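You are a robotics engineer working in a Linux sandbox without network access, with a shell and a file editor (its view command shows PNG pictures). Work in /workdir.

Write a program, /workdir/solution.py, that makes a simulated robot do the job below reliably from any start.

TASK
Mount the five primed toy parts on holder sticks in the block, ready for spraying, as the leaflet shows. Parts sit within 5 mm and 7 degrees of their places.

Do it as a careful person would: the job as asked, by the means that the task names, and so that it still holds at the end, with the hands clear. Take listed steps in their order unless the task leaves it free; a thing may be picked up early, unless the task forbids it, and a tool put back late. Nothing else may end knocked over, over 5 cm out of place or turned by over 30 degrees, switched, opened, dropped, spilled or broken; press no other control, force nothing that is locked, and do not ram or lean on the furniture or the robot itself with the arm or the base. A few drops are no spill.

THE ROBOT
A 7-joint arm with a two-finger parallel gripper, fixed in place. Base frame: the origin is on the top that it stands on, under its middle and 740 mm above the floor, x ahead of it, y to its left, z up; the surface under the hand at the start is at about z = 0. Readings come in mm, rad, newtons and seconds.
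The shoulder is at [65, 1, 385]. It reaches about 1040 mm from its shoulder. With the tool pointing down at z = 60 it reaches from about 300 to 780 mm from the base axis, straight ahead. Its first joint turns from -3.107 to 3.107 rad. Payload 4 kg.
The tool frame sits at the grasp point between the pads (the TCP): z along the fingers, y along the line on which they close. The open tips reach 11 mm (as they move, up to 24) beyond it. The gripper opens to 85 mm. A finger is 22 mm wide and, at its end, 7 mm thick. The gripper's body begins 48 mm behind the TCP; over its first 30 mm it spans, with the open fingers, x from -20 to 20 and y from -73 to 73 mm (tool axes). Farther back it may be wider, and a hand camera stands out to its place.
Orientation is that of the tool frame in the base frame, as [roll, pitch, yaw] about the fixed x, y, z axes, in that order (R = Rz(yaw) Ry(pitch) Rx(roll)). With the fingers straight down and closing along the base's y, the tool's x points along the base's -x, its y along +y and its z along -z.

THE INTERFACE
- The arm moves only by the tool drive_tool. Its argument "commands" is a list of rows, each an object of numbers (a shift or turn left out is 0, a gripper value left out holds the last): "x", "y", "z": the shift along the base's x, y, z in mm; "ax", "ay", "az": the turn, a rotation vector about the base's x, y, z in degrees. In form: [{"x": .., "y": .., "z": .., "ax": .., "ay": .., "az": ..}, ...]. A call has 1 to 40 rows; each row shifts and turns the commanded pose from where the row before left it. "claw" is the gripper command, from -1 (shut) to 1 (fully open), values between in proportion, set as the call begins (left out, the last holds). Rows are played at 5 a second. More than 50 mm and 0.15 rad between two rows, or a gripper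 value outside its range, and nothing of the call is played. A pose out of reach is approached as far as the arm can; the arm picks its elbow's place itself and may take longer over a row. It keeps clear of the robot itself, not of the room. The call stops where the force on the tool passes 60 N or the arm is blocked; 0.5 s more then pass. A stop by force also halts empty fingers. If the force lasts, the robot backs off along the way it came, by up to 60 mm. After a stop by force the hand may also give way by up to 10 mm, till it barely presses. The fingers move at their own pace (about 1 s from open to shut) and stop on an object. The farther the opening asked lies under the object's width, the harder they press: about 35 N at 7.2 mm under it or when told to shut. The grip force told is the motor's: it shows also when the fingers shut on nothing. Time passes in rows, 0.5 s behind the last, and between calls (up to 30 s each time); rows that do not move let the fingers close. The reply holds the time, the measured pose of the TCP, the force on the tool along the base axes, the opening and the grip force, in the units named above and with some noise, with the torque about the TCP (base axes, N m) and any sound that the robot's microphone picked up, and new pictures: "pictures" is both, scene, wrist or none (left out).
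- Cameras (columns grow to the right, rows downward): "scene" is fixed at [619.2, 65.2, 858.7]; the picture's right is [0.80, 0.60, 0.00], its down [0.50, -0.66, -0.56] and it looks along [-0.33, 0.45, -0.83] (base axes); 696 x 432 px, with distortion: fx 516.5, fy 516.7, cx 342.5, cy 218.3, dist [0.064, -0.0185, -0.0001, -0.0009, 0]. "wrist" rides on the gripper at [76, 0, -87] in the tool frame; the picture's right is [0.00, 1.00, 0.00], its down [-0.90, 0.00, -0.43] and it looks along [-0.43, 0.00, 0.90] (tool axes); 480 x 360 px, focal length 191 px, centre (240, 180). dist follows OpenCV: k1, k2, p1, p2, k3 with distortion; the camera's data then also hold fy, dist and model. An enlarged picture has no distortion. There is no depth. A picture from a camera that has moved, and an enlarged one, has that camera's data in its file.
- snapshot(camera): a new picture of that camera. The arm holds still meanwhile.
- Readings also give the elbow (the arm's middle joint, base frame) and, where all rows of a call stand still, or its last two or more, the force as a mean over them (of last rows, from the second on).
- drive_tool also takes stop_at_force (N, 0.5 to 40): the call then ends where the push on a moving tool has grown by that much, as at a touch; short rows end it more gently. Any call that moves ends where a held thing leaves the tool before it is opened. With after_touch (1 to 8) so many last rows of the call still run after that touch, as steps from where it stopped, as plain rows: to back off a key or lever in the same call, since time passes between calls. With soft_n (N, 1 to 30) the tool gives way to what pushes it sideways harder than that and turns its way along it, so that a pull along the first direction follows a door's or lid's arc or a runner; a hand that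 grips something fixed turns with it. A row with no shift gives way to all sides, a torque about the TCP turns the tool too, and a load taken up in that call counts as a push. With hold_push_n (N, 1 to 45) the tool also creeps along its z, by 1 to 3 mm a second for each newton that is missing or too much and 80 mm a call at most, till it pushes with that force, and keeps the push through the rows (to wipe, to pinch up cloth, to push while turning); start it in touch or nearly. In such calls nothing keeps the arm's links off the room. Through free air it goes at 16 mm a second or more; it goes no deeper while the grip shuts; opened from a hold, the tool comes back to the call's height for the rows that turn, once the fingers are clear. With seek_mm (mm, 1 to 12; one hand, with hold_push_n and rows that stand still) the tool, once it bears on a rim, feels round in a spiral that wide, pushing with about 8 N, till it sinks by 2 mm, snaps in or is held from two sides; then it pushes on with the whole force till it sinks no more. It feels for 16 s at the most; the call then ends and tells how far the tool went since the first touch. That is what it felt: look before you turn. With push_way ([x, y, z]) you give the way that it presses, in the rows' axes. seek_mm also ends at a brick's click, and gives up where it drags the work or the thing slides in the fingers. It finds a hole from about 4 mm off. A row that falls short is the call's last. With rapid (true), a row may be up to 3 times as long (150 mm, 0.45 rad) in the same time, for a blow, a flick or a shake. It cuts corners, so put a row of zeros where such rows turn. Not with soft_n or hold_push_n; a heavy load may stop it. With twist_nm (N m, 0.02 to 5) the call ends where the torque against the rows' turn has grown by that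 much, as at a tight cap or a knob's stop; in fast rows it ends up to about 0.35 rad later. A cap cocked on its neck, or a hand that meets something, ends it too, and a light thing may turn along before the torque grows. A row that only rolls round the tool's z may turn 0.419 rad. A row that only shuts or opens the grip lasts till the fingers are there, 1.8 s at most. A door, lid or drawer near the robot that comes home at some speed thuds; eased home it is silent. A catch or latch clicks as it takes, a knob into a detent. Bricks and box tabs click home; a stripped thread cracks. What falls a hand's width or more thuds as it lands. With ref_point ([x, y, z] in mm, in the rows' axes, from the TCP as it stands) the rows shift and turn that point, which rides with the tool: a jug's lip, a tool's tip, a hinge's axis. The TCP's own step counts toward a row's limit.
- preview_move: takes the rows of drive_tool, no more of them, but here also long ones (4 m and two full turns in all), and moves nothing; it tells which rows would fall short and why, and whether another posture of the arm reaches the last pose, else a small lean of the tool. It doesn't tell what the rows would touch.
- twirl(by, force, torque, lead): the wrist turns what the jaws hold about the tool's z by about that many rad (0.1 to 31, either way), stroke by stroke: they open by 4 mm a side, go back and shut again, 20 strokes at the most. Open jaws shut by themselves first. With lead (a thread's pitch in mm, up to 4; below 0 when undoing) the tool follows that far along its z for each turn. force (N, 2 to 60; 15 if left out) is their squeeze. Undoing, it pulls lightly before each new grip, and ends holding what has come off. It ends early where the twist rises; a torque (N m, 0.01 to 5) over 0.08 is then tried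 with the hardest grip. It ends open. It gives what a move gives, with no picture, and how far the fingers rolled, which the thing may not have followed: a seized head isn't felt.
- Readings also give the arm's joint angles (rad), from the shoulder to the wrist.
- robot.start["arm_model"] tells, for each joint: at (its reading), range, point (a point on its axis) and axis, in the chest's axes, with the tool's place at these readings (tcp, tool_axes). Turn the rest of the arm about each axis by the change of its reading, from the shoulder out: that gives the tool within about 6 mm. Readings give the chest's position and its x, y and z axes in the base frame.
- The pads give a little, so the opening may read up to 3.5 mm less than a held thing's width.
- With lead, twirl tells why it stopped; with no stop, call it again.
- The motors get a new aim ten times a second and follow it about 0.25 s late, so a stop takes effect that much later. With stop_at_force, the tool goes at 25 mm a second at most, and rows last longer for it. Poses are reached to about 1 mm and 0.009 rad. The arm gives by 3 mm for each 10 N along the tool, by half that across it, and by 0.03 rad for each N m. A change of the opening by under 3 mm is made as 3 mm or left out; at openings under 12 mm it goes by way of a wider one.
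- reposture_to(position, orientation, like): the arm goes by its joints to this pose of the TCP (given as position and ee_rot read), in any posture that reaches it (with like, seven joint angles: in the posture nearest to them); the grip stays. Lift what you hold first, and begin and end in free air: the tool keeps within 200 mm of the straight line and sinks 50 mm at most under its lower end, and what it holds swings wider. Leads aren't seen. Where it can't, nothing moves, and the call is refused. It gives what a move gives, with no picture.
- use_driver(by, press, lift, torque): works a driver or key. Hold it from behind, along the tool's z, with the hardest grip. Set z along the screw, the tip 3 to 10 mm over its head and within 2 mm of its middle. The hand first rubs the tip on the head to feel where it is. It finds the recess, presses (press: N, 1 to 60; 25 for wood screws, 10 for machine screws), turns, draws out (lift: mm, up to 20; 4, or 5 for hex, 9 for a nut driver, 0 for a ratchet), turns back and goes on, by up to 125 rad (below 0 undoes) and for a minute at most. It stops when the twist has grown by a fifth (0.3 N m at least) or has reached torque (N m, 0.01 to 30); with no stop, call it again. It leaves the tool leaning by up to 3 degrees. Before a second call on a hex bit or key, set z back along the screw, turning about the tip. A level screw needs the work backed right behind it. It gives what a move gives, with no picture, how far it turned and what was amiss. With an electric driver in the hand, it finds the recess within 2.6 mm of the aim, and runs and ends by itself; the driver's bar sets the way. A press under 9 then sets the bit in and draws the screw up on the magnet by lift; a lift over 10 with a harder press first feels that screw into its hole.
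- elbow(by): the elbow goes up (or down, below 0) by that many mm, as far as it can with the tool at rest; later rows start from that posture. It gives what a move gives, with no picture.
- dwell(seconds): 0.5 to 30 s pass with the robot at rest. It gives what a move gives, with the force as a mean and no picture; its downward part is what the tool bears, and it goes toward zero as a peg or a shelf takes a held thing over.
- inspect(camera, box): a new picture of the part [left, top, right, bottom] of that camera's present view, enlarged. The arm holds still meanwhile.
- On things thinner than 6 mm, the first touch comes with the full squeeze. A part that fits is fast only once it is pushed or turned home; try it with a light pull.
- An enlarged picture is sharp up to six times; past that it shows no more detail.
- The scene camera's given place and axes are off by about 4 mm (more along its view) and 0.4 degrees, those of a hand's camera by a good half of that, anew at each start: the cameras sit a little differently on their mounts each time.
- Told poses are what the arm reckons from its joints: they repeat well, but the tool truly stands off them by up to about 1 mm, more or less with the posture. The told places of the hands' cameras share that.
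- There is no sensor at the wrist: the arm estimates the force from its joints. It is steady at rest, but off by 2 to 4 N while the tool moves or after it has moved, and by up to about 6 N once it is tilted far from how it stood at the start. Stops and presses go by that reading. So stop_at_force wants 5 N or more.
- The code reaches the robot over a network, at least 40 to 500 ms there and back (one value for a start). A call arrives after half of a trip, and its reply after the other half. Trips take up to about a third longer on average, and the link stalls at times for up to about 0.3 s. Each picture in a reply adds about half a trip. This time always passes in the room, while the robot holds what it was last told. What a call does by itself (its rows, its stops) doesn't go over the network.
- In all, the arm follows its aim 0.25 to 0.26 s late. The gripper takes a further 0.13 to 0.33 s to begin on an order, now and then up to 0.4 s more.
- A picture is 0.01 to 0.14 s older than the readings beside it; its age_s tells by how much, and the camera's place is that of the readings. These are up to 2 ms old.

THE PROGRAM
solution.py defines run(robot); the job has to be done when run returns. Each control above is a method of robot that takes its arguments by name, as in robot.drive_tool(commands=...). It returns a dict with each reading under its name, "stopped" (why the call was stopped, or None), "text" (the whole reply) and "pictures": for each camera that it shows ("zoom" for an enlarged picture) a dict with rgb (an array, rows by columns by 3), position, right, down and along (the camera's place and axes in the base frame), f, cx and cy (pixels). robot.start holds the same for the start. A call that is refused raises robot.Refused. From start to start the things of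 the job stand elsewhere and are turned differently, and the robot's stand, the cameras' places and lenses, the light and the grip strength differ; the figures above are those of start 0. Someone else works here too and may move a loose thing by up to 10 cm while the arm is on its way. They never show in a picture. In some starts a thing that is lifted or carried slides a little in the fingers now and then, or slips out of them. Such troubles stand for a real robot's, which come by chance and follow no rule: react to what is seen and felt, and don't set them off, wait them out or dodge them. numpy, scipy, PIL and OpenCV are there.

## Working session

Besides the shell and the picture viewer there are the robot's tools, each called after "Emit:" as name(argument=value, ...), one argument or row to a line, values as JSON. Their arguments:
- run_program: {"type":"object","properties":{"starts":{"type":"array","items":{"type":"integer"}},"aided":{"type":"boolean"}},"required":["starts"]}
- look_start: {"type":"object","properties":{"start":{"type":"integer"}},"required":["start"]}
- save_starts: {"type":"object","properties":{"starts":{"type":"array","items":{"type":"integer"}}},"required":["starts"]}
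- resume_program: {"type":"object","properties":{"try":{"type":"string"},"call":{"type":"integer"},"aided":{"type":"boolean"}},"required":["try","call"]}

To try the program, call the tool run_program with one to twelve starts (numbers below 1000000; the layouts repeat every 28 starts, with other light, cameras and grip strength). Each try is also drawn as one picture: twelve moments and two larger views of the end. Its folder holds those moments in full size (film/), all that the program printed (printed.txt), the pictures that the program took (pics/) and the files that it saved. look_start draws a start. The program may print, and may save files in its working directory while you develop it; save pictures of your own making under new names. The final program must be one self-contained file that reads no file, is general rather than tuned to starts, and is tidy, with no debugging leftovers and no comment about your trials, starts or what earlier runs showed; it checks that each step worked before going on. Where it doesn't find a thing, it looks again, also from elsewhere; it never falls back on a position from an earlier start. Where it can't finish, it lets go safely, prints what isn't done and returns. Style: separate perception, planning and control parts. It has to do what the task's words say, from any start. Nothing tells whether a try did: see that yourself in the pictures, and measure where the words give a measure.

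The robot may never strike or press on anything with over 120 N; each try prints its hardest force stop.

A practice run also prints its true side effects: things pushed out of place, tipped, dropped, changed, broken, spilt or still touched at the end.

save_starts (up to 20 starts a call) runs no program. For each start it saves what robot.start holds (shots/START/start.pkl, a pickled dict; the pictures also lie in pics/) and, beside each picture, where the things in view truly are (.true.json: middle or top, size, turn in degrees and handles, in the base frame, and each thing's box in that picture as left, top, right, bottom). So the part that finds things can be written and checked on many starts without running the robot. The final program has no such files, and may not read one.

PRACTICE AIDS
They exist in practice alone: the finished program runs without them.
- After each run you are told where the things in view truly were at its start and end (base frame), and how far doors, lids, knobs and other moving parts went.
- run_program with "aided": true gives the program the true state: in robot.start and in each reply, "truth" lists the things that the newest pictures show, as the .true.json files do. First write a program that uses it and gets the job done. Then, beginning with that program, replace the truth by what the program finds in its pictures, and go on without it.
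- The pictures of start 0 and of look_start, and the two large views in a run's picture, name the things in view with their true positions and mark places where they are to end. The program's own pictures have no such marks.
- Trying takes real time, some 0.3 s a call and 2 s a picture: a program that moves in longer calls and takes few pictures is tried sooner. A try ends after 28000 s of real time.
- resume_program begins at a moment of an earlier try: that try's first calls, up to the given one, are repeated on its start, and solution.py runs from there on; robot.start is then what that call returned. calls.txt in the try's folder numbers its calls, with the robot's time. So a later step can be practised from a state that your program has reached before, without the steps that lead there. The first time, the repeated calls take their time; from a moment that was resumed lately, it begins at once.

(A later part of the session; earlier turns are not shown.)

```bash
cd /workdir; cat src/5_job.py
```

```text
# ======================================================================================================================
# The job
# ======================================================================================================================

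class Job:
    MOST_TROUBLES, MOST_TRIPS, MOST_PUSHES = 16, 70, 10
    CERTAIN, CLEAR, SEEN, FAINT = 0.52, 0.39, 0.3, 0.22  # how well a thing's outline is matched
    WELL_SEATED, SEATED = (3.3, 4.5), (5.0, 7.0)  # how far (mm, degrees) a thing should be, and may be, off its place
    PROBES = (0, 0), (1.5, 0), (-1.5, 0), (0, 1.5), (0, -1.5)  # aims round a mouth: along the pads and across them

    def __init__(self, robot):
        self.robot = robot
        self.arm = Arm(robot)
        self.eyes = Eyes(robot, self.arm)
        self.planner = Planner(self.arm.kinematics, self.eyes.lens(self.eyes.scene))
        self.world = None
        self.held = None  # in the tool's frame
        self.in_doubt = False  # of how the held thing lies in the fingers
        self.is_due = True  # whether the held thing is to be mounted, and not only to be put aside
        self.calibrated = False
        self.lost = 0  # how many things the last search didn't find
        self.suspects = []  # finds that have led to nothing
        self.false_alarms = 0
        self.deliveries = 0  # how often the held thing has been on its way
        self.mountings = Counter()  # how often each seat has been filled

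    def run(self):
        troubles = trips = 0
        surveyed = current = False
        while troubles < self.MOST_TROUBLES and trips < self.MOST_TRIPS:
            try:
                if not current:
                    self.survey()
                    surveyed = current = True
                if self.held or self.open_steps():
                    trips, surveyed = trips + 1, False
                    current = self.deliver() if self.held else self.take_on_next()
                elif surveyed:
                    break
                else:
                    current = False
            except (Trouble, self.robot.Refused) as trouble:
                print("Trouble:", trouble)
                troubles, current = troubles + 1, False
        self.wind_up()

    def open_steps(self):
        """The kinds that wait to be mounted and are at hand, in the leaflet's order."""
        at_hand = {thing.kind for thing in self.world.loose}
        return [kind for kind in KIT if kind in at_hand and self.world.free_holes(kind)]

    def take_on_next(self):
        """Begins the first open step: fetches a thing for it or, where none can be gripped, one that lies in the way,
        or else pushes one free. Returns whether all places are still known."""
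        world = self.world
        for kind in self.open_steps():
            wanted = [thing for thing in world.loose if thing.kind is kind]
            in_the_way = [thing for thing in world.loose
                          if thing.kind is not kind and min(gap_between(thing, other) for other in wanted) < 25]
            for things, self.is_due in ((wanted, True), (in_the_way, False)):
                grasp = self.planner.choose_grasp(world, things, self.arm.angles, self.is_due)
                if grasp:
                    self.fetch(grasp)
                    return True
            for thing in wanted if len(self.planner.pushed) < self.MOST_PUSHES else []:
                push = self.planner.choose_push(world, thing, self.arm.angles)
                if push:
                    self.nudge(push)
                    return False
            self.suspects += wanted
        raise Trouble("none of the things that are left can be gripped")

    def wind_up(self):
        """Leaves the hand empty and clear, and tells what isn't done."""
        for _ in range(8):
            try:
                if not self.held:
                    self.rise_to(300)
                    break
                self.is_due = False
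                self.deliver()
            except (Trouble, self.robot.Refused) as trouble:
                print("Trouble:", trouble)
        done = Counter(kind for kind, _ in self.world.mounted) if self.world else Counter()
        left = [f"{count} x {kind.name}" for kind, count in (Counter(KIT) - done).items()]
        print("Not mounted: " + ", ".join(left) if left else "All five parts are mounted.")

    # Moving

    def check_grip(self):
        if self.held and self.arm.opening < 0.6 * self.held.kind.width:
            name, self.held = self.held.kind.name, None
            raise Trouble(f"the {name} has left the fingers")

    def check_move(self, arrived):
        self.check_grip()
        if not arrived:
            raise Trouble(f"a move fell short ({self.arm.stopped})")

    def rise_to(self, height):
        if self.arm.pose[2, 3] < height:
            self.arm.glide(shifted(self.arm.pose, UP * (height - self.arm.pose[2, 3])), pace=40)

    def travel(self, stance):
        """Brings the tool to a stance's hover."""
        if not stance:
            raise Trouble("no pose of the arm is free for the next step")
        space = Space(self.world, ground=UNDER_PART_HEIGHT)  # loose things may have been moved into the way
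        route = self.planner.route(space, self.arm.angles, stance.angles, self.arm.opening, self.held)
        self.planner.shunned.append(stance.pose)
        if not route:
            self.rise_to(self.arm.pose[2, 3] + 60)
            raise Trouble("no free way to the next pose")
        for angles in route:
            self.check_move(self.arm.swing(angles))
        self.planner.shunned.pop()

    def let_go(self):
        """Opens the fingers round the held thing, which now stands by itself, and draws back."""
        opening, clear = self.planner.way_out(Space(self.world), self.arm.pose, self.arm.angles, self.held.kind)
        self.arm.open_to(opening)
        self.held = None
        self.check_move(self.arm.glide(clear))

    # Looking

    def carried_thing(self):
        return Thing(self.held.kind, self.arm.pose @ self.held.pose)

    def in_sight(self):
        return self.world.things + ([self.carried_thing()] if self.held else [])

    def missing(self, *kinds):
        return sum(KIT[kind] for kind in kinds) - sum(thing.kind in kinds for thing in self.in_sight())

    def blinded(self, views, things=()):
        for view in views:
            view.add_blinds([thing.solid.grown(-1) for thing in (self.world.block, self.world.leaflet, *things)])
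        return views

    def look_at(self, points, margin=15.0):
        return self.blinded([self.eyes.look(camera, points, margin) for camera in (self.eyes.wrist, self.eyes.scene)])

    def look_from(self, target, distance, headings, slant=0):
        self.travel(self.planner.viewpoint(Space(self.world), target, distance, headings, slant, self.arm.angles))

    def look_over_board(self, target=(0, 0, 0), slant=0):
        """Takes the hand camera to where it overlooks a place, given in the board's frame."""
        board = self.world.board
        self.look_from(carried(board.pose, [target])[0], 450, yaw_of(board.pose) + np.array([0, np.pi]), slant)

    def look_aside(self, side):
        self.look_over_board((0, 220 * side, 60), 15)
        return self.eyes.look(self.eyes.wrist)

    def get_bearings(self):
        """Finds the board, the leaflet and the block."""
        self.rise_to(380)
        board = find_board([self.eyes.look(self.eyes.scene)])
        if board.evidence < 0.25:
            self.rise_to(self.arm.pose[2, 3] + 100)
            board = find_board([self.eyes.look(camera) for camera in (self.eyes.scene, self.eyes.wrist)])
        if board.evidence < 0.1:
            raise Trouble("the board isn't in sight")
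        level = pose_of(board.middle * [1, 1, 0] + UP * BOARD_TOP, yawed(yaw_of(board.pose)))
        world = self.world = World(Thing(BOARD, level))
        self.look_over_board()
        wide = [self.eyes.look(camera) for camera in (self.eyes.scene, self.eyes.wrist)]
        world.board = refound_board(world.board, wide[1:])
        if world.board.match < self.SEEN:
            raise Trouble("the hand camera doesn't find the board")
        wide += [self.look_aside(side) for side in (-1, 1)]
        shift_camera(wide[0], refound_board(world.board, wide[:1]).middle - world.board.middle)
        world.leaflet = find_leaflet(wide, world.board)
        world.block = find_block(wide[:2], world.board)
        self.calibrate(wide)
        fit({world.leaflet: LEAFLET_PLAY}, wide, (10, 6, 4, 2))

    def calibrate(self, wide):
        """Learns from close looks at the block how the cameras truly sit. A second try looks from other places."""
        world, eyes = self.world, self.eyes
        scene = eyes.look(eyes.scene, world.block.solid.rim_points(300), 40)
        close, poses, heading = [], [], np.arctan2(self.arm.pose[1, 1], self.arm.pose[0, 1])
        for turned, distance, slant in ((0, 230, 0), (2.0, 280, 30), (-2.0, 280, 30)):
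            self.look_from(world.block.middle, distance, [heading + turned], slant)
            close.append(eyes.look(eyes.wrist, world.block.solid.rim_points(300), 30))
            poses.append(self.arm.pose)
        world.block = calibrate_hand_camera(world.block, close)
        world.board = refound_board(world.board, wide[1:])
        calibrate_scene_camera(world, wide[0], scene)
        if min(match_of(world.block, [view])[0] for view in close + [scene]) < self.SEEN:
            eyes.wrist.pose, eyes.scene.pose = np.eye(4), np.eye(4)
            self.planner.shunned += poses
            raise Trouble("the pictures of the block don't agree")
        self.calibrated = True

    def survey(self):
        """Finds all things anew, and looks from further places while any is missing. Suspect finds come last."""
        if not self.calibrated:
            self.get_bearings()
        if not self.held:
            self.arm.open_to(max(self.arm.opening, 26))
        suspects = []
        for along, slant in ((0, 0), (200, 15), (-200, 15), (0, 30)):
            self.look_over_board((along, 0, 0), slant)
            self.take_stock(again=slant > 0)
            suspects += [thing for thing in self.world.loose if self.is_suspect(thing)]
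            self.world.loose = [thing for thing in self.world.loose if thing not in suspects]
            if self.missing(*KIT) <= self.lost:
                break
        for thing in suspects:
            self.admit(thing, [], self.FAINT)
        self.lost, self.suspects = self.missing(*KIT), []
        if self.lost:
            print("Not all things are in sight.")

    def is_suspect(self, thing):
        return any(other.kind is thing.kind and is_near(thing, other, 8, 180) for other in self.suspects)

    def take_stock(self, again):
        """Checks what was known, then seeks the rest. Looking again, it keeps hidden finds and takes fainter ones."""
        world, least = self.world, self.FAINT if again else self.SEEN
        tiles = [carried(world.board.pose, grid((150, 180), 30, (0, 40)) + [x, 0, 0]) for x in (-290, 0, 290)]
        views = [self.eyes.look(camera, tile) for tile in tiles for camera in (self.eyes.wrist, self.eyes.scene)]
        self.refind_slabs(views)
        former, world.loose = world.loose, []
        if self.mountings:
            self.check_seats()
        self.blinded(views, world.mounted.values())
        for thing in [thing for thing in former if not self.is_suspect(thing)]:
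            found = follow(thing, views, former)
            if found.shown > 0.5 and is_near(found, thing, 4, 6):
                self.admit(found, views, least)
            elif again and found.shown <= 0.5:
                self.admit(thing, [], least)
        put_off = []
        for thing, bonus in self.guesses(views):
            if thing.match + bonus > self.CERTAIN and not self.is_suspect(thing):
                self.admit(thing, views, least)
            else:
                put_off.append((thing.match + bonus - self.is_suspect(thing), thing))
        for _, thing in sorted(put_off, key=lambda guess: -guess[0]):
            self.admit(thing, views, least)
        for kind in STICKS:
            if again and self.missing(kind):
                close = self.look_at(world.block.solid.rim_points(300), 100)
                for stick in sticks_at_block(kind, close, world, self.in_sight()):
                    self.admit(stick, close, self.SEEN)
        lying = [thing for thing in world.loose if thing.kind in STICKS]
        if lying and world.rack is None:
            world.rack = find_rack(world.board, lying)
        world.loose = [racked(thing, views, world, self.in_sight()) for thing in world.loose]

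    def refind_slabs(self, views):
        """Follows the board, which slides under a light push, and finds the block wherever it has got to."""
        world = self.world
        board = best_fit([Thing(BOARD, world.board.pose)], views, (8, 4, 2, 1), others=self.in_sight())
        if board.match > self.SEEN:
            world.board = board
        block = best_fit([Thing(BLOCK, world.block.pose)], views, (3, 2, 1), others=self.in_sight())
        if block.match < self.SEEN:
            block = find_block(views, world.board, world.block)
        if block.match < 0.6 * self.SEEN:
            raise Trouble("the block isn't in sight")
        world.block = block

    def admit(self, thing, views, least):
        """Enters a find as a loose thing, if it matches well enough, has its room, and the kit has one left for it."""
        if (thing.match > least and self.missing(thing.kind) and not overlaps(thing, self.in_sight())
                and (thing.kind in PARTS or not views or is_stick_coloured(thing, views, self.world.board))):
            self.world.loose.append(thing)

    def guesses(self, views):
        """Guesses at things, each with a bonus on its match, for as long as such things are missing."""
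        world = self.world
        for cork in cork_spots(views, world, self.in_sight()):
            if self.missing(*STICKS):
                yield from identify_stick(cork, views, world, self.in_sight())
        for middle in round_spots(views, world, self.in_sight()) if self.missing(*PARTS) else []:
            kinds = [kind for kind in PARTS if self.missing(kind)]
            if kinds:
                close = self.blinded([self.eyes.look(self.eyes.scene, middle[None], 45)], world.mounted.values())
                white = whiteness(middle, views, world.board)
                yield identify_part(middle, close + views, world, kinds, white, self.in_sight()), 0

    def check_seats(self):
        """Looks at each seat that has been filled. What is hidden there keeps its entry."""
        world, capped = self.world, set()
        expected = {key: Thing(key[0], pose_of(world.seat(*key))) for key in self.mountings}
        world.mounted = {key: expected[key] for key in world.mounted}
        views = self.look_at(np.vstack([on_axis(thing, (25, thing.kind.length)) for thing in expected.values()]), 30)
        for key in sorted(expected, key=lambda key: key[0] in STICKS):
            kind, hole = key
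            if key in capped:
                world.mounted[key] = expected[key]
                continue
            found = follow(expected[key], views, self.in_sight())
            if found.shown < 0.3:
                is_there = key in world.mounted
            else:
                is_there = found.match > (self.FAINT if world.mounted.pop(key, None) else self.CLEAR)
                if is_there:
                    self.book(found, hole)
            if is_there:
                capped.add((HOLDER[kind], hole))

    def book(self, thing, hole):
        """Enters a thing that was seen at a seat as mounted, or as loose if it has to be mounted anew."""
        key = thing.kind, hole
        limits = self.WELL_SEATED if thing.kind in PARTS and self.mountings[key] < 3 else self.SEATED
        if is_near(thing, Thing(thing.kind, pose_of(self.world.seat(*key))), *limits):
            self.world.mounted[key] = thing
        else:
            print(f"A {thing.kind.name} sits askew.")
            self.world.loose.append(thing)

    def check_surroundings(self):
        """Raises trouble if something has been moved since it was last seen."""
        world, eyes = self.world, self.eyes
        views = self.blinded([eyes.look(eyes.wrist), eyes.look(eyes.scene, world.board.solid.rim_points(700))])
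        gone = [thing for thing in world.loose + [world.block] if has_gone(thing, views, self.in_sight())]
        if gone and self.false_alarms < 2:
            self.false_alarms += 1
            raise Trouble(f"a {gone[0].kind.name} isn't where it was")

    # Handling

    def fetch(self, grasp):
        """Picks a thing up, unless a closer look calls for a new plan."""
        world, arm = self.world, self.arm
        planned, stance, kind = grasp.thing, grasp.stance, grasp.thing.kind
        arm.open_to(grasp.opening)
        self.travel(stance)
        self.check_surroundings()
        views, others = self.look_at(planned.balls()[:, :3], 30), [t for t in world.things if t is not planned]
        thing = follow(planned, views, others)
        if kind in STICKS and abs(axis_of(thing.pose)[2]) < 0.5:
            thing = racked(resloped(thing, views, world, others), views, world, others)
        if kind in PARTS and thing.middle[2] < world.floor_at(thing.middle) + 30:
            thing = identify_part(thing.middle + axis_of(thing.pose), views, world, [kind], others=others)
        if thing.match < self.FAINT:
            self.planner.shunned.append(stance.pose)
            self.suspects.append(planned)
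            raise Trouble(f"the {kind.name} isn't where it was")
        world.loose[world.loose.index(planned)] = thing
        if not is_near(thing, planned, 5, 10):
            return
        target = self.planner.adjusted(world, grasp, thing)
        way_back = place_of(stance.hover) - place_of(stance.pose)
        self.check_move(arm.glide(shifted(target, way_back * 0.7)))
        arrived = arm.glide(target, pace=5, stop_at_force=12) and arm.settle(target)
        if arrived:
            in_hand = inverse(arm.pose) @ thing.pose
            arm.open_to(0)
        if not arrived or not -5 < arm.opening - kind.width < (2 if kind in STICKS else 8):
            self.planner.shunned.append(stance.pose)
            opening = arm.opening
            self.suspects += [thing] * (opening < 3)
            arm.open_to(max(grasp.opening, opening + 6))
            arm.glide(shifted(arm.pose, way_back))
            raise Trouble(f"the grip on the {kind.name} failed at an opening of {opening:.0f} mm")
        world.loose.remove(thing)
        self.held, self.deliveries = Thing(kind, in_hand), 0
        self.check_move(arm.glide(shifted(arm.pose, UP * 12), pace=6))
        self.check_move(arm.glide(shifted(arm.pose, self.planner.lift_off(world, self.held, arm.angles, way_back))))
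        self.measure_held(self.look_at(self.carried_thing().balls()[:, :3], 45))

    def nudge(self, push):
        """Pushes a thing along with the shut fingers, as far as it goes easily."""
        arm = self.arm
        arm.open_to(0)
        self.travel(push.stance)
        self.check_surroundings()
        if arm.glide(push.stance.pose, pace=5, stop_at_force=12):
            arm.glide(shifted(push.stance.pose, push.shift), pace=2, stop_at_force=8)
            arm.glide(shifted(arm.pose, -3 * unit(push.shift)))
        self.rise_to(push.stance.hover[2, 3])

    def measure_held(self, views):
        """Finds the held thing anew. The hand camera alone, which sees it end on, isn't trusted with a big change."""
        expected = self.carried_thing()
        thing = find_held(expected, self.arm.pose, views)
        is_credible = is_near(thing, expected, 8, 10) or is_borne_out(thing, views[1:], self.SEEN)
        self.in_doubt = is_refuted(thing, views) or not is_credible
        if thing.match > self.SEEN and not self.in_doubt:
            self.held.pose = inverse(self.arm.pose) @ thing.pose

    def examine_held(self):
        """Shows the held thing to the scene camera, to settle how it lies in the fingers."""
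        stance = self.planner.showing(self.world, self.held, self.arm.angles)
        self.travel(stance)
        self.planner.shunned.append(stance.pose)
        self.measure_held(self.look_at(self.carried_thing().balls()[:, :3], 60))

    def deliver(self):
        """Mounts the held thing, or sets it down for a better grip. Returns whether all places are still known."""
        self.deliveries += 1
        if self.in_doubt and self.deliveries <= 4:
            self.examine_held()
        may_mount = self.is_due and self.deliveries <= 3
        hole, stance = self.planner.delivery(self.world, self.held, self.arm.angles, may_mount)
        if hole is None:
            self.set_down(stance)
        else:
            self.mount(hole, stance)
        return hole is not None

    def aimed(self, place, axis=UP):
        """The tool pose nearest to the present one that puts the held thing's foot at a place."""
        thing = self.carried_thing().pose
        return pose_of(place, aligning(axis_of(thing), axis)) @ shifted(self.arm.pose, -place_of(thing))

    def set_down(self, stance):
        self.travel(stance)
        goal = stance.pose @ self.held.pose
        self.check_surroundings()
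        self.measure_held(self.look_at(self.carried_thing().balls()[:, :3], 30))
        if self.in_doubt and self.deliveries < 4:
            return
        target = self.aimed(place_of(goal), axis_of(goal))
        self.check_move(self.arm.glide(shifted(target, UP * 30)))
        self.arm.glide(target, pace=4, stop_at_force=12)
        self.check_grip()
        self.world.loose.append(self.carried_thing())
        self.let_go()

    def sight_seat(self, hole):
        """Measures the held thing and its seat in the same pictures. Returns the middle of the hole's or cork's top."""
        world, kind, arm = self.world, self.held.kind, self.arm
        key = HOLDER[kind], hole
        holder = Thing(key[0], world.mounted[key].pose) if kind in PARTS else None
        mouth = world.seat(kind, hole) + UP * (CORK_LENGTH if holder else HOLE_DEPTH)
        spots = np.vstack([self.carried_thing().balls()[:, :3], mouth, world.seat(*key) + UP * HOLE_DEPTH])
        views = self.look_at(spots, 45)
        views[1].camera = Camera("scene", self.eyes.scene.pose)
        self.measure_held(views)
        thing, block = self.carried_thing(), Thing(BLOCK, world.block.pose)
        plays = {thing: held_play(arm.pose), block: Play((2, 2, 0.7), (0.1, 0.1, 0.5)),
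                 views[1].camera: Play((1, 1, 1), (0, 0, 0))}
        others = [t for k, t in world.mounted.items() if k != key] + world.loose + [thing]
        if holder:
            plays[holder] = Play((1.5, 1.5, 0.7), (1, 1, 0))
            others.append(holder)
        fit(plays, views, (3, 2, 1, 0.7), others)
        seat = holder if holder and holder.shown > 0.2 else block
        if seat.shown > 0.2 and seat.match < self.FAINT:
            raise Trouble(f"the seat of the {kind.name} isn't where it was")
        self.held.pose = inverse(arm.pose) @ thing.pose
        if block.match >= self.FAINT:
            world.block = block
        if holder:
            world.mounted[key] = holder
            return carried(holder.pose, [UP * holder.kind.length])[0]
        return world.seat(kind, hole) + UP * HOLE_DEPTH

    def mount(self, hole, stance):
        """Brings the held thing onto its seat and lets go, unless it has slid so far that a new plan is needed."""
        world, kind, arm = self.world, self.held.kind, self.arm
        planned = self.held.pose
        gap = max((stance.pose @ planned)[2, 3] - world.seat(kind, hole)[2], 0) + 0.5

        def plan_holds():
            slid, turned = map(np.linalg.norm, pose_error(planned, self.held.pose))
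            seated = self.aimed(world.seat(kind, hole) + UP * gap)
            room = min(Space(world).hand_room(seated, open_width(kind), kind.width))
            return not self.in_doubt and slid < 20 and turned < 0.3 and room > 0

        self.travel(stance)
        self.check_surroundings()
        mouth = self.sight_seat(hole)
        for probe in self.PROBES[:1 + 2 * self.deliveries]:
            if plan_holds():
                self.check_move(arm.glide(self.aimed(mouth + UP * 8)))
                mouth = self.sight_seat(hole)
            if not plan_holds():
                self.rise_to(stance.hover[2, 3])
                return
            across = unit(arm.pose[:3, 1] * [1, 1, 0])
            self.check_move(arm.settle(self.aimed(mouth + UP * 3 + np.dot(probe, [np.cross(UP, across), across]))))
            start = arm.pose
            if self.push_home(mouth, world.seat(kind, hole) + UP * gap) and self.looks_seated(hole, gap):
                return self.leave_mounted(hole)
            self.rise_to(start[2, 3] + 5)
        self.planner.shunned.append(stance.pose)
        self.in_doubt = True
        self.rise_to(stance.hover[2, 3])
        raise Trouble(f"the {kind.name} doesn't go onto its seat")

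    def push_home(self, mouth, seat):
        """Lowers the held thing straight from over the mouth, then onto its seat. Returns whether it got there, or
        so far that a part slides home once it is let go."""
        def over(point):
            return self.carried_thing().pose[2, 3] - point[2]

        arm = self.arm
        if arm.glide(shifted(arm.pose, -UP * (over(mouth) + 8)), pace=2, stop_at_force=16) and over(mouth) < -4.5:
            arm.glide(self.aimed(seat), pace=4, stop_at_force=30)
        self.check_grip()
        return over(seat) < (8 if self.held.kind in PARTS else 3)

    def looks_seated(self, hole, gap):
        """Whether the pictures leave the held thing on its seat, and don't show it pushed aside in the fingers."""
        views = self.look_at(self.carried_thing().balls()[:, :3], 30)
        thing = find_held(self.carried_thing(), self.arm.pose, views)
        off = on_axis(thing, [20])[0] - (self.world.seat(thing.kind, hole) + UP * 20)  # about the mouth's height
        rise, lean = (10, 15) if thing.kind in PARTS else (6, 8)
        return (np.linalg.norm(off[:2]) < 4 and off[2] < gap + rise and degrees_between(axis_of(thing.pose), UP) < lean
                and not is_refuted(thing, views))

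    def leave_mounted(self, hole):
        """Lets go of a seated thing and checks that it stays in its place."""
        world, kind = self.world, self.held.kind
        if kind in PARTS:
            self.right_holder(hole)
        placed = Thing(kind, pose_of(world.seat(kind, hole)))
        self.mountings[kind, hole] += 1
        self.false_alarms = 0
        world.mounted[kind, hole] = placed
        self.let_go()
        thing = follow(placed, self.look_at(placed.balls()[:, :3], 30), world.things)
        if thing.match < self.FAINT:
            raise Trouble(f"the {kind.name} isn't seen on its seat")
        del world.mounted[kind, hole]
        self.book(thing, hole)

    def right_holder(self, hole):
        """A leaning stick has its foot at the wall of its hole: tilting it the other way brings the foot back."""
        holder = self.world.mounted[HOLDER[self.held.kind], hole]
        lean = axis_of(holder.pose) * [1, 1, 0]
        if np.linalg.norm(lean) > 0.018:
            upright = self.arm.pose
            self.arm.glide(shifted(upright, -unit(lean) * 0.018 * holder.kind.length), pace=1)
            self.arm.glide(upright, pace=1)
        self.check_grip()


def run(robot):
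    Job(robot).run()
```

```bash
cd /workdir; cat src/3_planning.py
```

```text
# ======================================================================================================================
# Planning
# ======================================================================================================================

class Kinematics:
    """The arm's joints: exact from angles to poses, and close to exact from poses to angles."""
    UPPER_ARM, FOREARM, HAND = 420.8, 314.3, 309.5
    SWIVELS = np.radians([0, -20, 20, -40, 40, -60, 60])

    def __init__(self, start):
        model, chest = start["arm_model"], np.array(start["chest position"])
        self.at, self.axes = np.array(model["at"]), unit(np.array(model["axis"]))
        self.points = np.array(model["point"]) + chest
        self.tool = pose_of(np.array(model["tcp"]) + chest, np.array(model["tool_axes"]).T)
        self.low, self.high = np.array(model["range"]).T
        self.shoulder = np.append(self.points[0, :2], self.points[1, 2])

    def forward(self, angles):
        """The tool's pose, and a point and the axis of each joint."""
        so_far, points, axes = np.eye(4), [], []
        for i, (point, axis) in enumerate(zip(self.points, self.axes)):
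            rotation = turn(np.multiply.outer(angles[..., i] - self.at[i], axis))
            so_far = so_far @ pose_of(point - rotation @ point, rotation)
            points.append(carried(so_far, [point])[..., 0, :])
            axes.append(so_far[..., :3, :3] @ axis)
        return so_far @ self.tool, np.stack(points, -2), np.stack(axes, -2)

    def links(self, angles):
        """The tool's pose, the elbow and the wrist."""
        tool, points, _ = self.forward(angles)
        return tool, points[..., 3, :], place_of(tool) - self.HAND * axis_of(tool)

    def leeway(self, angles):
        return np.minimum(angles - self.low, self.high - angles)

    def postures(self, poses):
        """For each pose, the angles (n, k, 7) of k postures, what each costs, their elbows and the wrist."""
        wrist = place_of(poses) - self.HAND * axis_of(poses)
        way = unit(wrist - self.shoulder)[:, None]
        span = np.linalg.norm(wrist - self.shoulder, axis=-1)[:, None]
        a, b = self.UPPER_ARM, self.FOREARM
        bend = np.arccos(np.clip((span ** 2 - a * a - b * b) / (2 * a * b), -1, 1))
        lean = np.arccos(np.clip((span ** 2 + a * a - b * b) / (2 * a * span), -1, 1))[..., None]
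        above = unit(UP - way * way[..., 2:])
        out = above * np.cos(self.SWIVELS)[:, None] + np.cross(way, above) * np.sin(self.SWIVELS)[:, None]
        upper = way * np.cos(lean) + out * np.sin(lean)
        elbow = self.shoulder + a * upper
        side = np.where(dot(upper[..., :2], way[..., :2]) < 0, -1, 1)
        q1, q2 = np.arctan2(side * upper[..., 1], side * upper[..., 0]), side * np.arccos(upper[..., 2])
        frame = yawed(q1) @ pitched(q2)
        fore = np.einsum("nkji,nkj->nki", frame, wrist[:, None] - elbow)
        q3, q4 = -np.arctan2(fore[..., 1], fore[..., 0]), bend + 0 * q1
        rest = np.swapaxes(frame @ yawed(-q3) @ pitched(q4), -1, -2) @ poses[:, None, :3, :3] @ yawed(np.pi)
        angles = np.concatenate([np.stack([
            q1, q2, q3, q4, -np.arctan2(s * rest[..., 1, 2], s * rest[..., 0, 2]),
            s * np.arccos(np.clip(rest[..., 2, 2], -1, 1)), -np.arctan2(s * rest[..., 2, 1], -s * rest[..., 2, 0]),
        ], -1) for s in (1, -1)], 1)
        room = self.leeway(angles) * [1, 1, 1, 2, 1, 1, 1]
        room[..., 3] = np.minimum(room[..., 3], (angles[..., 3] - 0.2) * 0.7)
        cost = (np.tile(self.SWIVELS, 2) ** 2 + 8 * (np.maximum(0.45 - room, 0) ** 2).sum(-1)
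                + 6 * np.maximum(0.3 - abs(angles[..., 5]), 0) ** 2)
        return angles, np.where(room.min(-1) > 0.08, cost, np.inf), np.tile(elbow, (1, 2, 1)), wrist

    def solve(self, angles, target, whole_pose=True):
        """Angles near the given ones that bring the tool to the target, or only its TCP there, by the big joints."""
        angles = angles.copy()
        rows, joints = (6, list(range(7))) if whole_pose else (3, [0, 1, 2, 3])
        for _ in range(8):
            tool, points, axes = self.forward(angles)
            shift, rotation = pose_error(tool, target)
            jacobian = np.vstack([np.cross(axes, place_of(tool) - points).T / 300, axes.T])[:rows, joints]
            damping = (1e-3 if whole_pose else 3e-2) * np.eye(rows)
            step = jacobian.T @ np.linalg.solve(jacobian @ jacobian.T + damping, np.r_[shift / 300, rotation][:rows])
            angles[joints] += step / max(1, abs(step).max() / 0.3)
            angles = np.clip(angles, self.low + 0.03, self.high - 0.03)
        return angles


@lru_cache(maxsize=None)
def hand_model(opening, closing_to):
    """The hand's boxes with a margin on all but the fingers, and points on the fingers and on the rest."""
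    fingers, rest = hand_boxes(opening, closing_to)
    rest = [b.grown(3) for b in rest + [HAND_CAMERA_BOX]]
    return (fingers + rest, np.vstack([b.rim_points(12) for b in fingers]), np.vstack([b.rim_points(30) for b in rest]))


def nearest(boxes, points):
    return np.min([b.distance(points) for b in boxes], 0)


class Space:
    """The things in the arm's way, and how far a pose keeps from them."""

    def __init__(self, world, without=(), ground=TABLE):
        self.floors = [ground, world.board.solid] + ([world.block.solid] if world.block else [])
        self.tall = STAND + [world.leaflet.solid.grown(4) if world.leaflet else UNDER_LEAFLET_HEIGHT]
        self.mid_board = MID_BOARD.moved(world.board.pose)
        self.balls = balls_of(thing for thing in world.things if thing not in without)
        if world.rack is not None:
            rack = world.board.pose @ world.rack
            saddles = carried(rack, SADDLES)
            self.balls = np.vstack([self.balls, np.c_[saddles, np.full(len(saddles), SADDLE_RADIUS)]])
            self.tall.append(WALL.moved(rack))

    def hand_room(self, poses, opening, closing_to=None):
        """The room under the finger tips, and the least room anywhere else round the hand."""
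        boxes, finger_points, other_points = hand_model(round(opening), closing_to and round(closing_to))
        fingers, others = carried(poses, finger_points), carried(poses, other_points)
        room = np.minimum(nearest(self.tall + [ARM_BASE], fingers).min(-1),
                          nearest(self.floors + self.tall + [ARM_BASE], others).min(-1))
        if len(self.balls):
            centres = carried(inverse(poses), self.balls[:, :3])
            room = np.minimum(room, (nearest(boxes, centres) - self.balls[:, 3]).min(-1))
        return nearest(self.floors, fingers).min(-1), room

    def arm_room(self, shoulder, elbow, wrist):
        along = np.linspace(0, 1, 8)[:, None]
        elbow, wrist = elbow[..., None, :], wrist[..., None, :]
        points = np.concatenate([shoulder + (elbow - shoulder) * along[2:], elbow + (wrist - elbow) * along], -2)
        return nearest(self.floors + self.tall, points).min(-1) - 62

    def ball_room(self, points):
        """How far points are from the turned things and the saddles."""
        distances = np.linalg.norm(points[..., None, :] - self.balls[:, :3], axis=-1)
        return (distances - self.balls[:, 3]).min(-1, initial=1e3)

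    def thing_room(self, kind, poses):
        """The room round a thing of that kind: from the floors, and from all else."""
        centres, radii = carried(poses, np.outer(kind.balls[:, 0], UP)), kind.balls[:, 1]
        room = np.minimum(nearest(self.tall + [ARM_BASE], centres), self.ball_room(centres))
        return (nearest(self.floors, centres) - radii).min(-1), (room - radii).min(-1)


@dataclass
class Stance:
    """A tool pose, with the pose from which it is approached and the arm's angles there."""
    cost: float
    pose: np.ndarray
    hover: np.ndarray
    angles: np.ndarray


@dataclass
class Grasp:
    stance: Stance
    thing: Thing
    opening: float

    @property
    def held(self):
        """The thing in the tool's frame."""
        return Thing(self.thing.kind, inverse(self.stance.pose) @ self.thing.pose)


@dataclass
class Push:
    stance: Stance
    shift: np.ndarray


def open_width(kind, tight=False):
    """The opening with which a thing is approached and left."""
    return kind.width + (7 if tight else 18 if kind in STICKS else 13)


class Planner:
    HOVER = 55.0
    SPINS = all_round(10)

    def __init__(self, kinematics, scene_lens):
        self.kinematics, self.scene_lens = kinematics, scene_lens
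        self.shunned = []  # tool poses that led to trouble
        self.pushed = []  # places from which pushes have begun

    def stances(self, space, poses, hovers, opening, near, extra=0.0, closing_to=None, keep=1, in_view=0.0):
        """The best few of the tool poses that the arm can take up, coming from their hovers. It costs `in_view` if
        the forearm hides the fingers from the scene camera."""
        _, cost, elbow, wrist = self.kinematics.postures(poses)
        angles, hover_cost, hover_elbow, hover_wrist = self.kinematics.postures(hovers)
        cost = cost + hover_cost + 0.12 * abs(angles - near).sum(-1) + np.reshape(extra, (-1, 1))
        if in_view:
            forearm = elbow[..., None, :] + (wrist[:, None] - elbow)[..., None, :] * np.linspace(0, 1, 6)[:, None]
            sight = unit(self.scene_lens.eye - place_of(poses))[:, None, None]
            aside = np.linalg.norm(np.cross(forearm - place_of(poses)[:, None, None], sight), axis=-1).min(-1)
            cost += in_view * (aside < 75)
        for pose in self.shunned:
            cost += 2 * np.exp(-(((poses - pose)[:, :3] / [0.4, 0.4, 0.4, 40]) ** 2).sum((1, 2)))[:, None]
        order = np.argsort(cost.min(1))[:np.isfinite(cost.min(1)).sum()]
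        found = []
        for batch in np.split(order, range(48, len(order), 48)):
            if not len(batch) or (len(found) >= keep and found[keep - 1].cost <= cost[batch[0]].min()):
                break
            tips, room = space.hand_room(poses[batch], opening, closing_to)
            arm = np.minimum(space.arm_room(self.kinematics.shoulder, elbow[batch], wrist[batch, None]),
                             space.arm_room(self.kinematics.shoulder, hover_elbow[batch], hover_wrist[batch, None]))
            total = cost[batch] + np.where(arm > 5, np.maximum(1 - arm / 40, 0), np.inf)
            total += np.where((tips > 1) & (room > 1), 3 * np.maximum(1 - room / 12, 0) ** 2, np.inf)[:, None]
            for i, options in zip(batch, total):
                if (np.isfinite(options.min()) and min(space.hand_room(hovers[i], opening)) > 6
                        and (not closing_to or space.hand_room(poses[i], closing_to)[1] > -1)):
                    found.append(Stance(options.min(), poses[i], hovers[i], angles[i, options.argmin()]))
            found.sort(key=lambda s: s.cost)
        return found[:keep]

    def viewpoint(self, space, target, distance, headings, slant, near):
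        """A stance from which the hand camera looks down at a target, about as far off, turned and slanted as asked."""
        heading, off, slants, reach = np.array(list(product(
            headings, np.radians([0, -15, 15, -35, 35, -70, 70]), range(-45, 46, 15), distance * np.array([1, 1.3])))).T
        rotation = yawed(heading + off) @ turn(np.outer(np.pi + np.radians(slants), [1, 0, 0]))
        poses = pose_of(target - reach[:, None] * rotation[..., 2], rotation) @ inverse(SIGHT_PAST_FINGERS)
        extra = abs(abs(slants) - slant) / 30 + 2 * abs(off) + 2 * (reach / distance - 1)
        return first(self.stances(space, poses, poses, 85, near, extra))

    def showing(self, world, held, near):
        """A stance over the board that shows the scene camera a held part's socket, or a held stick from its side."""
        spots = carried(world.board.pose, grid((240, 100), 50, (200, 280)))
        spots = spots[self.scene_lens.frames(self.scene_lens.project(spots), margin=70)]
        spots = spots[np.argsort(abs(np.linalg.norm(spots[:, :2], axis=1) - 550))[:12], None]
        rotations = all_round(30)[:, None, None] @ pitched(np.radians([180, 150, 120, 95, 70]))[:, None] @ all_round(45)
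        rotations = rotations.reshape(-1, 3, 3)
        sight = unit(self.scene_lens.eye - spots)
        side_on, foot_on = abs(dot(sight, rotations[:, :, 1])), -dot(sight, rotations @ axis_of(held.pose))
        facing = side_on if held.kind in STICKS else foot_on
        poses = pose_of(spots, rotations).reshape(-1, 4, 4)
        return first(self.stances(Space(world), poses, poses, held.kind.width, near, 12 * (1 - facing), in_view=6))

    def grasps(self, world, thing, near, tight):
        """Ways to take hold of a thing where it is, best first. Tight ones open less, and grip a rod anywhere."""
        kind, axis = thing.kind, axis_of(thing.pose)
        is_stick, opening = kind in STICKS, open_width(kind, tight)
        square = np.arctan2(axis[1], axis[0]) + np.pi / 2
        heading, slope, tilt = np.array(list(product(
            square + np.radians(np.arange(0, 360, 15)), np.radians([0, -8, 8, -16, 16, -24, 24] if is_stick else [0]),
            np.radians(np.arange(-70, 71, 5 if is_stick else 10))))).T
        closing = np.c_[np.cos(heading) * np.cos(slope), np.sin(heading) * np.cos(slope), np.sin(slope)]
        skew = abs(90 - degrees_between(closing, axis))
        if is_stick:
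            closing = unit(closing - np.outer(closing @ axis, axis))
        down = unit(closing * closing[:, 2:] - UP)
        z = down * np.cos(tilt)[:, None] + np.cross(closing, down) * np.sin(tilt)[:, None]
        rotation = np.stack([np.cross(closing, z), closing, z], -1)
        tip_unseen = rotation[..., 0] @ axis > 0
        extra = 3 * abs(slope) + (1.0 * tip_unseen if is_stick else skew / 15 + 0.5 * tilt ** 2)
        extra += is_stick * np.maximum(degrees_between(z, -axis) - 75, 0) / 10
        usable = skew < (7.6 if is_stick else 62)
        rotation, extra = rotation[usable], extra[usable]
        poses, costs = [], []
        for height in self.grip_heights(kind, tight):
            at = pose_of(place_of(thing.pose) + axis * height, rotation)
            depth = self.grip_depth(world, kind, at, opening)
            poses.append(shifted(at, -axis_of(at) * depth[:, None]))
            costs.append(extra + self.shallow_cost(kind, depth, rotation, axis) + abs(height - kind.waist) / 60)
        poses, costs = np.concatenate(poses), np.concatenate(costs)
        if is_stick:
            room = cork_room(kind, inverse(poses) @ thing.pose)
            costs += np.where(room > 1, np.maximum(4 - room, 0) / 3, np.inf)
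        poses, costs = poses[np.isfinite(costs)], costs[np.isfinite(costs)]
        hovers = np.concatenate([shifted(poses, UP * self.HOVER), shifted(poses, -axis_of(poses) * self.HOVER)])
        found = self.stances(Space(world, [thing]), np.concatenate([poses, poses]), hovers, opening, near,
                             np.r_[costs, costs + 1], kind.width, keep=150)
< truncated lines 261-296 >
...ys to push a lying thing: cost, start and shift. The cost is low if that would give it room all round."""
        kind, axis, balls = thing.kind, axis_of(thing.pose), thing.balls()
        middle, along = kind.length / 2, unit(axis * [1, 1, 0])
        lines = [(kind.waist + 1, way, 0.0, 42) for way in circle(1, 0, 12)[0]]  # height, way, swing and run-up
        if kind in STICKS:
            lines = [(0, along, 0.0, 20), (kind.length, -along, 0.0, 20)]
            for height, side in product(np.linspace(8, kind.length - 8, 5), (-1, 1)):
                swing = 12 * (height - middle) / kind.length ** 2
                lines.append((height, side * np.cross(UP, along), swing, 21 + kind.radius_at(height)))
        for (height, way, swing, lead), length in product(lines, (12, 25, 40)):
            shares = (1 + swing * (kind.balls[:, 0] - middle)) / (1 + swing * (height - middle))
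            path = balls[:, :3] + np.linspace(0.25, 1, 4)[:, None, None] * np.outer(shares, way * length)
            rooms = np.minimum(space.ball_room(path), space.floors[2].distance(path)) - balls[:, 3]
            astray = np.maximum(space.mid_board.distance(path[-1]) - 65, 0).max()
            start = on_axis(thing, [height])[0] - way * lead
            tried = sum(np.linalg.norm(start - place) < 10 for place in self.pushed)
            cost = (20 - np.minimum(rooms[-1], 20).mean()) / 2 + max(-rooms.min(), 0) / 2 + astray / 4 + 4 * tried
            yield cost, start, way * (length + 6)

    def choose_push(self, world, thing, near):
        """A push with the shut fingers that frees a thing which can't be gripped where it lies."""
        space, tilts = Space(world, [thing]), np.radians(grid(50, 25))
        starts, poses, shifts, costs = [], [], [], []
        for cost, start, shift in self.push_lines(space, thing):
            square = yawed(np.arctan2(shift[1], shift[0])) @ all_round(90) @ pitched(np.pi)
            at = pose_of(start, (turn(tilts)[:, None] @ square).reshape(-1, 3, 3))
            pose = shifted(at, -axis_of(at) * self.grip_depth(world, thing.kind, at, 0)[:, None])
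            rooms = [space.hand_room(shifted(pose, shift * share), 0) for share in (0.5, 1)]
            tips = carried(pose, [UP * finger_reach(0)])[:, 0]
            usable = (np.min(rooms, (0, 1)) > 1) & (tips[:, 2] < start[2] + 6)
            poses += list(pose[usable])
            costs += list(cost + 3 * np.repeat(dot(tilts, tilts), 4)[usable])
            starts, shifts = starts + [start] * usable.sum(), shifts + [shift] * usable.sum()
        if poses:
            poses = np.array(poses)
            for stance in self.stances(Space(world), poses, shifted(poses, UP * self.HOVER), 0, near, costs):
                chosen = np.where((poses == stance.pose).all((1, 2)), costs, np.inf).argmin()
                self.pushed.append(starts[chosen])
                return Push(stance, shifts[chosen])

    def placing(self, space, held, poses, near, extra):
        """The best stance that puts the held thing in one of the poses, in the scene camera's sight if it can."""
        tools = poses @ inverse(held.pose)
        eyes = carried(inverse(tools), [self.scene_lens.eye])[:, 0]
        hidden = np.min([b.entry(eyes, unit(place_of(held.pose) - eyes)) for b in hand_model(40, None)[0]], 0) < np.inf
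        in_view = 1.5 if held.kind in STICKS else 0.6
        extra = extra + in_view * hidden + 0.35 * np.radians(degrees_between(axis_of(tools), -UP)) ** 4
        return first(self.stances(space, tools, shifted(tools, UP * self.HOVER), open_width(held.kind), near, extra,
                                  held.kind.width, in_view=in_view))

    def mounting(self, space, world, held, hole, near):
        """The best stance that mounts the held thing; a stick may be let go a little above the hole's bottom."""
        gaps = np.array([0, 3, 6, 9] if held.kind in STICKS else [0])
        poses = pose_of(world.seat(held.kind, hole) + np.outer(gaps, UP)[:, None], self.SPINS).reshape(-1, 4, 4)
        return self.placing(space, held, poses, near, np.repeat(gaps, len(self.SPINS)) / 8)

    def free_spots(self, space, world):
        """A few places on the board, and their costs, that have room round them and are easy to reach."""
        spots = carried(world.board.pose, grid((290, 100), 20)) + UP * 20
        room = np.minimum(nearest(space.floors[2:] + space.tall + [ARM_BASE], spots), space.ball_room(spots))
        costs = (np.maximum(90 - room, 0) / 25) ** 2 + ((np.linalg.norm(spots[:, :2], axis=1) - 540) / 150) ** 2
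        chosen = []
        for i in np.argsort(costs):
            if len(chosen) < 4 and room[i] > 35 and all(np.linalg.norm(spots[i] - spots[j]) > 70 for j in chosen):
                chosen.append(i)
        return zip(spots[chosen], costs[chosen])

    def setting_down(self, space, world, held, rotations, near):
        """The best stance that puts the held thing on the board in one of the rotations, its top towards the robot."""
        kind, axes, poses, costs = held.kind, rotations[:, :, 2], [], []
        for spot, cost in self.free_spots(space, world):
            feet = (spot - axes * kind.length / 2) * [1, 1, 0] + np.outer(BOARD_TOP + kind.depth_under(axes), UP)
            poses += [pose_of(feet + UP * gap, rotations) for gap in (0.5, 3.5, 6.5)]
            blocked = np.where(space.thing_room(kind, poses[-1])[1] > 8, 0, np.inf)
            blocked[world.block.solid.distance(feet) < 15] = np.inf
            costs += [cost + blocked + gap + 1.5 * (1 + axes[:, :2] @ unit(spot[:2])) for gap in (0, 1, 3)]
        return self.placing(space, held, np.concatenate(poses), near, np.concatenate(costs)) if poses else None

    def standing(self, _):
        return self.SPINS

    @staticmethod
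    def lying(held):
        """Rotations in which a held thing lies, with the fingers about level on both sides of it."""
        rolls = np.radians([0, -25, 25, 180, 155, 205]) - np.arctan2(held.pose[1, 0], held.pose[1, 1])
        return (all_round(20)[:, None] @ pitched(held.kind.lying_tilt) @ yawed(rolls)).reshape(-1, 3, 3)

    def hanging(self, held):
        """Rotations that a held thing has with the fingers pointing down."""
        return self.SPINS @ pitched(np.pi) @ held.pose[:3, :3]

    def destinations(self, world, kind, without=(), may_mount=True):
        """Where a held thing may go, each with its extra cost and the planning of a stance for it."""
        space = Space(world, without)
        for rank, hole in enumerate(world.free_holes(kind) if may_mount else []):
            yield 3.0 * rank, hole, lambda held, near, hole=hole: self.mounting(space, world, held, hole, near)
        for extra, way in [(4.5, self.standing)] * (kind in PARTS) + [(12.0, self.lying), (24.0, self.hanging)]:
            yield extra, None, lambda held, near, way=way: self.setting_down(space, world, held, way(held), near)

    def delivery(self, world, held, near, may_mount):
        """The hole (None for the board) and the stance that a held thing is best brought to."""
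        best = (np.inf, None, None)
        for extra, hole, plan in self.destinations(world, held.kind, may_mount=may_mount):
            stance = plan(held, near) if extra < best[0] else None
            if stance and extra + stance.cost < best[0]:
                best = (extra + stance.cost, hole, stance)
        return best[1:]

    def choose_grasp(self, world, things, near, may_mount=True, tight=False):
        """The grasp on any of the things that costs least together with what follows it."""
        choices = [(thing, self.grasps(world, thing, near, tight)) for thing in things]
        trials = [(extra + grasps[0].stance.cost, extra, plan, grasps) for thing, grasps in choices if grasps
                  for extra, _, plan in self.destinations(world, thing.kind, [thing], may_mount)]
        best = (np.inf, None)
        for _, extra, plan, grasps in sorted(trials, key=lambda trial: trial[0]):
            known = {}
            for grasp in grasps:
                if extra + grasp.stance.cost + 1 >= best[0]:
                    break
                key = tuple(np.round(np.r_[axis_of(grasp.held.pose) * 30, place_of(grasp.held.pose) / 2]))
                if key not in known:
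                    known[key] = plan(grasp.held, grasp.stance.angles)
                if known[key]:
                    best = min(best, (extra + grasp.stance.cost + known[key].cost, grasp), key=lambda b: b[0])
        return best[1] if best[1] or tight else self.choose_grasp(world, things, near, may_mount, tight=True)

    def room_along(self, space, angles, opening, held):
        """The tool's places at a series of joint angles, and the least room round arm, hand and held thing there."""
        tools, elbows, wrists = self.kinematics.links(angles)
        rooms = [*space.hand_room(tools, opening), space.arm_room(self.kinematics.shoulder, elbows, wrists)]
        if held:
            rooms += space.thing_room(held.kind, tools @ held.pose)
        return place_of(tools), np.min(rooms, 0)

    def raised(self, angles, height):
        """Angles near the given ones that keep the whole hand above a height."""
        for _ in range(2):
            tool, _, wrist = self.kinematics.links(angles)
            lowest = min(tool[2, 3], wrist[2] - 40, (tool @ HAND_CAMERA)[2, 3] - 10)
            if lowest < height - 5:
                angles = self.kinematics.solve(angles, shifted(tool, UP * (height - lowest)), whole_pose=False)
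        return angles

    def waypoints(self, space, start, goal, loaded):
        """The two ends of a way, and angles that it may lead through: over the ends, and at heights between them."""
        stops, forward = [start, goal], self.kinematics.forward
        for angles, rise in product((start, goal), (35, 90, 180)):
            stops.append(self.kinematics.solve(angles, shifted(forward(angles)[0], UP * rise)))
        between = list(np.linspace(start, goal, int(abs(goal - start).max() / 0.6) + 3))
        if loaded:
            drawn_in = [pose_of(space.mid_board.nearest_point(place_of(forward(angles)[0]))) for angles in between]
            between += [self.kinematics.solve(*pair, whole_pose=False) for pair in zip(between, drawn_in)]
        for angles in between:
            for height in (0, 140, 190, 240, 300, 360, 430, 520):
                angles = self.raised(angles, height)
                if abs(np.array(stops) - angles).max(1).min() > 0.04:
                    stops.append(angles)
        return np.array(stops)

    def route(self, space, start, goal, opening, held=None):
        """A free way from one set of joint angles to another, as the stops between straight joint moves."""
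        stops = self.waypoints(space, start, goal, bool(held))
        routes = (self.shortest_route(space, stops, opening, held, margin) for margin in (22, 12, 5))
        return first(filter(None, routes))

    def shortest_route(self, space, stops, opening, held, margin):
        """Keeps a margin from all things, or less near an end that has less, and a load over the board if it can."""
        places, rooms = self.room_along(space, stops, opening, held)

        def needed_room(at):
            from_ends = np.linalg.norm(at[:, None] - places[:2], axis=-1)
            return np.minimum((rooms[:2] - 1.5 + from_ends * margin / 180).min(1), margin)

        @lru_cache(maxsize=None)
        def is_clear(i, j):
            steps = np.linspace(stops[i], stops[j], int(turns[i, j] / 0.025) + 3)
            at, room = self.room_along(space, steps, opening, held)
            chord = at[-1] - at[0]
            along = np.clip((at - at[0]) @ chord / (chord @ chord + 1e-6), 0, 1)
            return ((room > needed_room(at)).all() and at[:, 2].min() > at[[0, -1], 2].min() - 35
                    and np.linalg.norm(at - at[0] - np.outer(along, chord), axis=1).max() < 150)

        turns, free = abs(stops[:, None] - stops).max(-1), rooms > needed_room(places)
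        costs = 0.3 + turns + np.linalg.norm(places[:, None] - places, axis=-1) / 300
        if held:
            halfway = place_of(self.kinematics.forward((stops[:, None] + stops) / 2)[0])
            astray = np.maximum(space.mid_board.distance(halfway), 0)
            costs *= 1 + np.minimum(2 * astray + astray.diagonal() + astray.diagonal()[:, None], 400) / 200
        costs[(turns > 1.6) | ~np.outer(free, free)] = np.inf
        while True:
            distances, towards_goal = dijkstra(costs, indices=1, return_predecessors=True)
            if np.isinf(distances[0]):
                return None
            path = [0]
            while path[-1] != 1:
                path.append(towards_goal[path[-1]])
            blocked = next((leg for leg in zip(path, path[1:]) if not is_clear(*sorted(leg))), None)
            if not blocked:
                return list(stops[path[1:]])
            costs[blocked] = costs[blocked[::-1]] = np.inf

    def lift_off(self, world, held, angles, lift):
        """The shift that lifts a load and, given room, takes it in from the edges, though not over the block."""
        space, tool = Space(world), self.kinematics.forward(angles)[0]
        middle = carried(tool, [held.middle])[0]
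        shifts = lift + grid(120, 20) @ world.board.pose[:3, :3].T
        costs = np.maximum(space.mid_board.distance(middle + shifts), 0) + 0.3 * np.linalg.norm(shifts - lift, axis=1)
        to_beat = costs[len(costs) // 2]
        costs[world.block.solid.distance((middle + shifts) * [1, 1, 0] + UP * BLOCK_TOP) < 25] = np.inf
        for i in np.argsort(costs)[:min((costs < to_beat).sum(), 20)]:
            goals = shifted(tool, np.outer(np.linspace(0, 1, 16), shifts[i]))
            path = np.array(list(accumulate(goals[1:], self.kinematics.solve, initial=angles)))
            places, rooms = self.room_along(space, path, held.kind.width, held)
            if (abs(places - place_of(goals)).max() < 1 and self.kinematics.leeway(path[-1]).min() > 0.15
                    and rooms.min() > min(rooms[0] - 1, 6) and rooms[-1] > 10):
                return shifts[i]
        return lift

    def way_out(self, space, pose, angles, kind):
        """How far to open the hand round a thing, and where to draw it straight back to."""
        back, options = -axis_of(pose), []
        for wider, way, length in product((0, 10), (UP, unit(UP + back), back, unit(back * [1, 1, 0])), (30, 60, 90)):
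            opening = open_width(kind) + wider
            path = shifted(pose, np.outer(np.linspace(0, length, length // 5 + 1), way))
            reached = self.kinematics.forward(self.kinematics.solve(angles, path[-1]))[0]
            rooms = np.minimum(*space.hand_room(path, opening))
            cost = (np.maximum(7 - rooms, 0) ** 2).sum() / 5 + max(20 - rooms[-1], 0) + length / 30 + wider / 20
            options.append((cost + np.linalg.norm(pose_error(reached, path[-1])[0]), opening, path[-1]))
        return min(options, key=lambda option: option[0])[1:]
```

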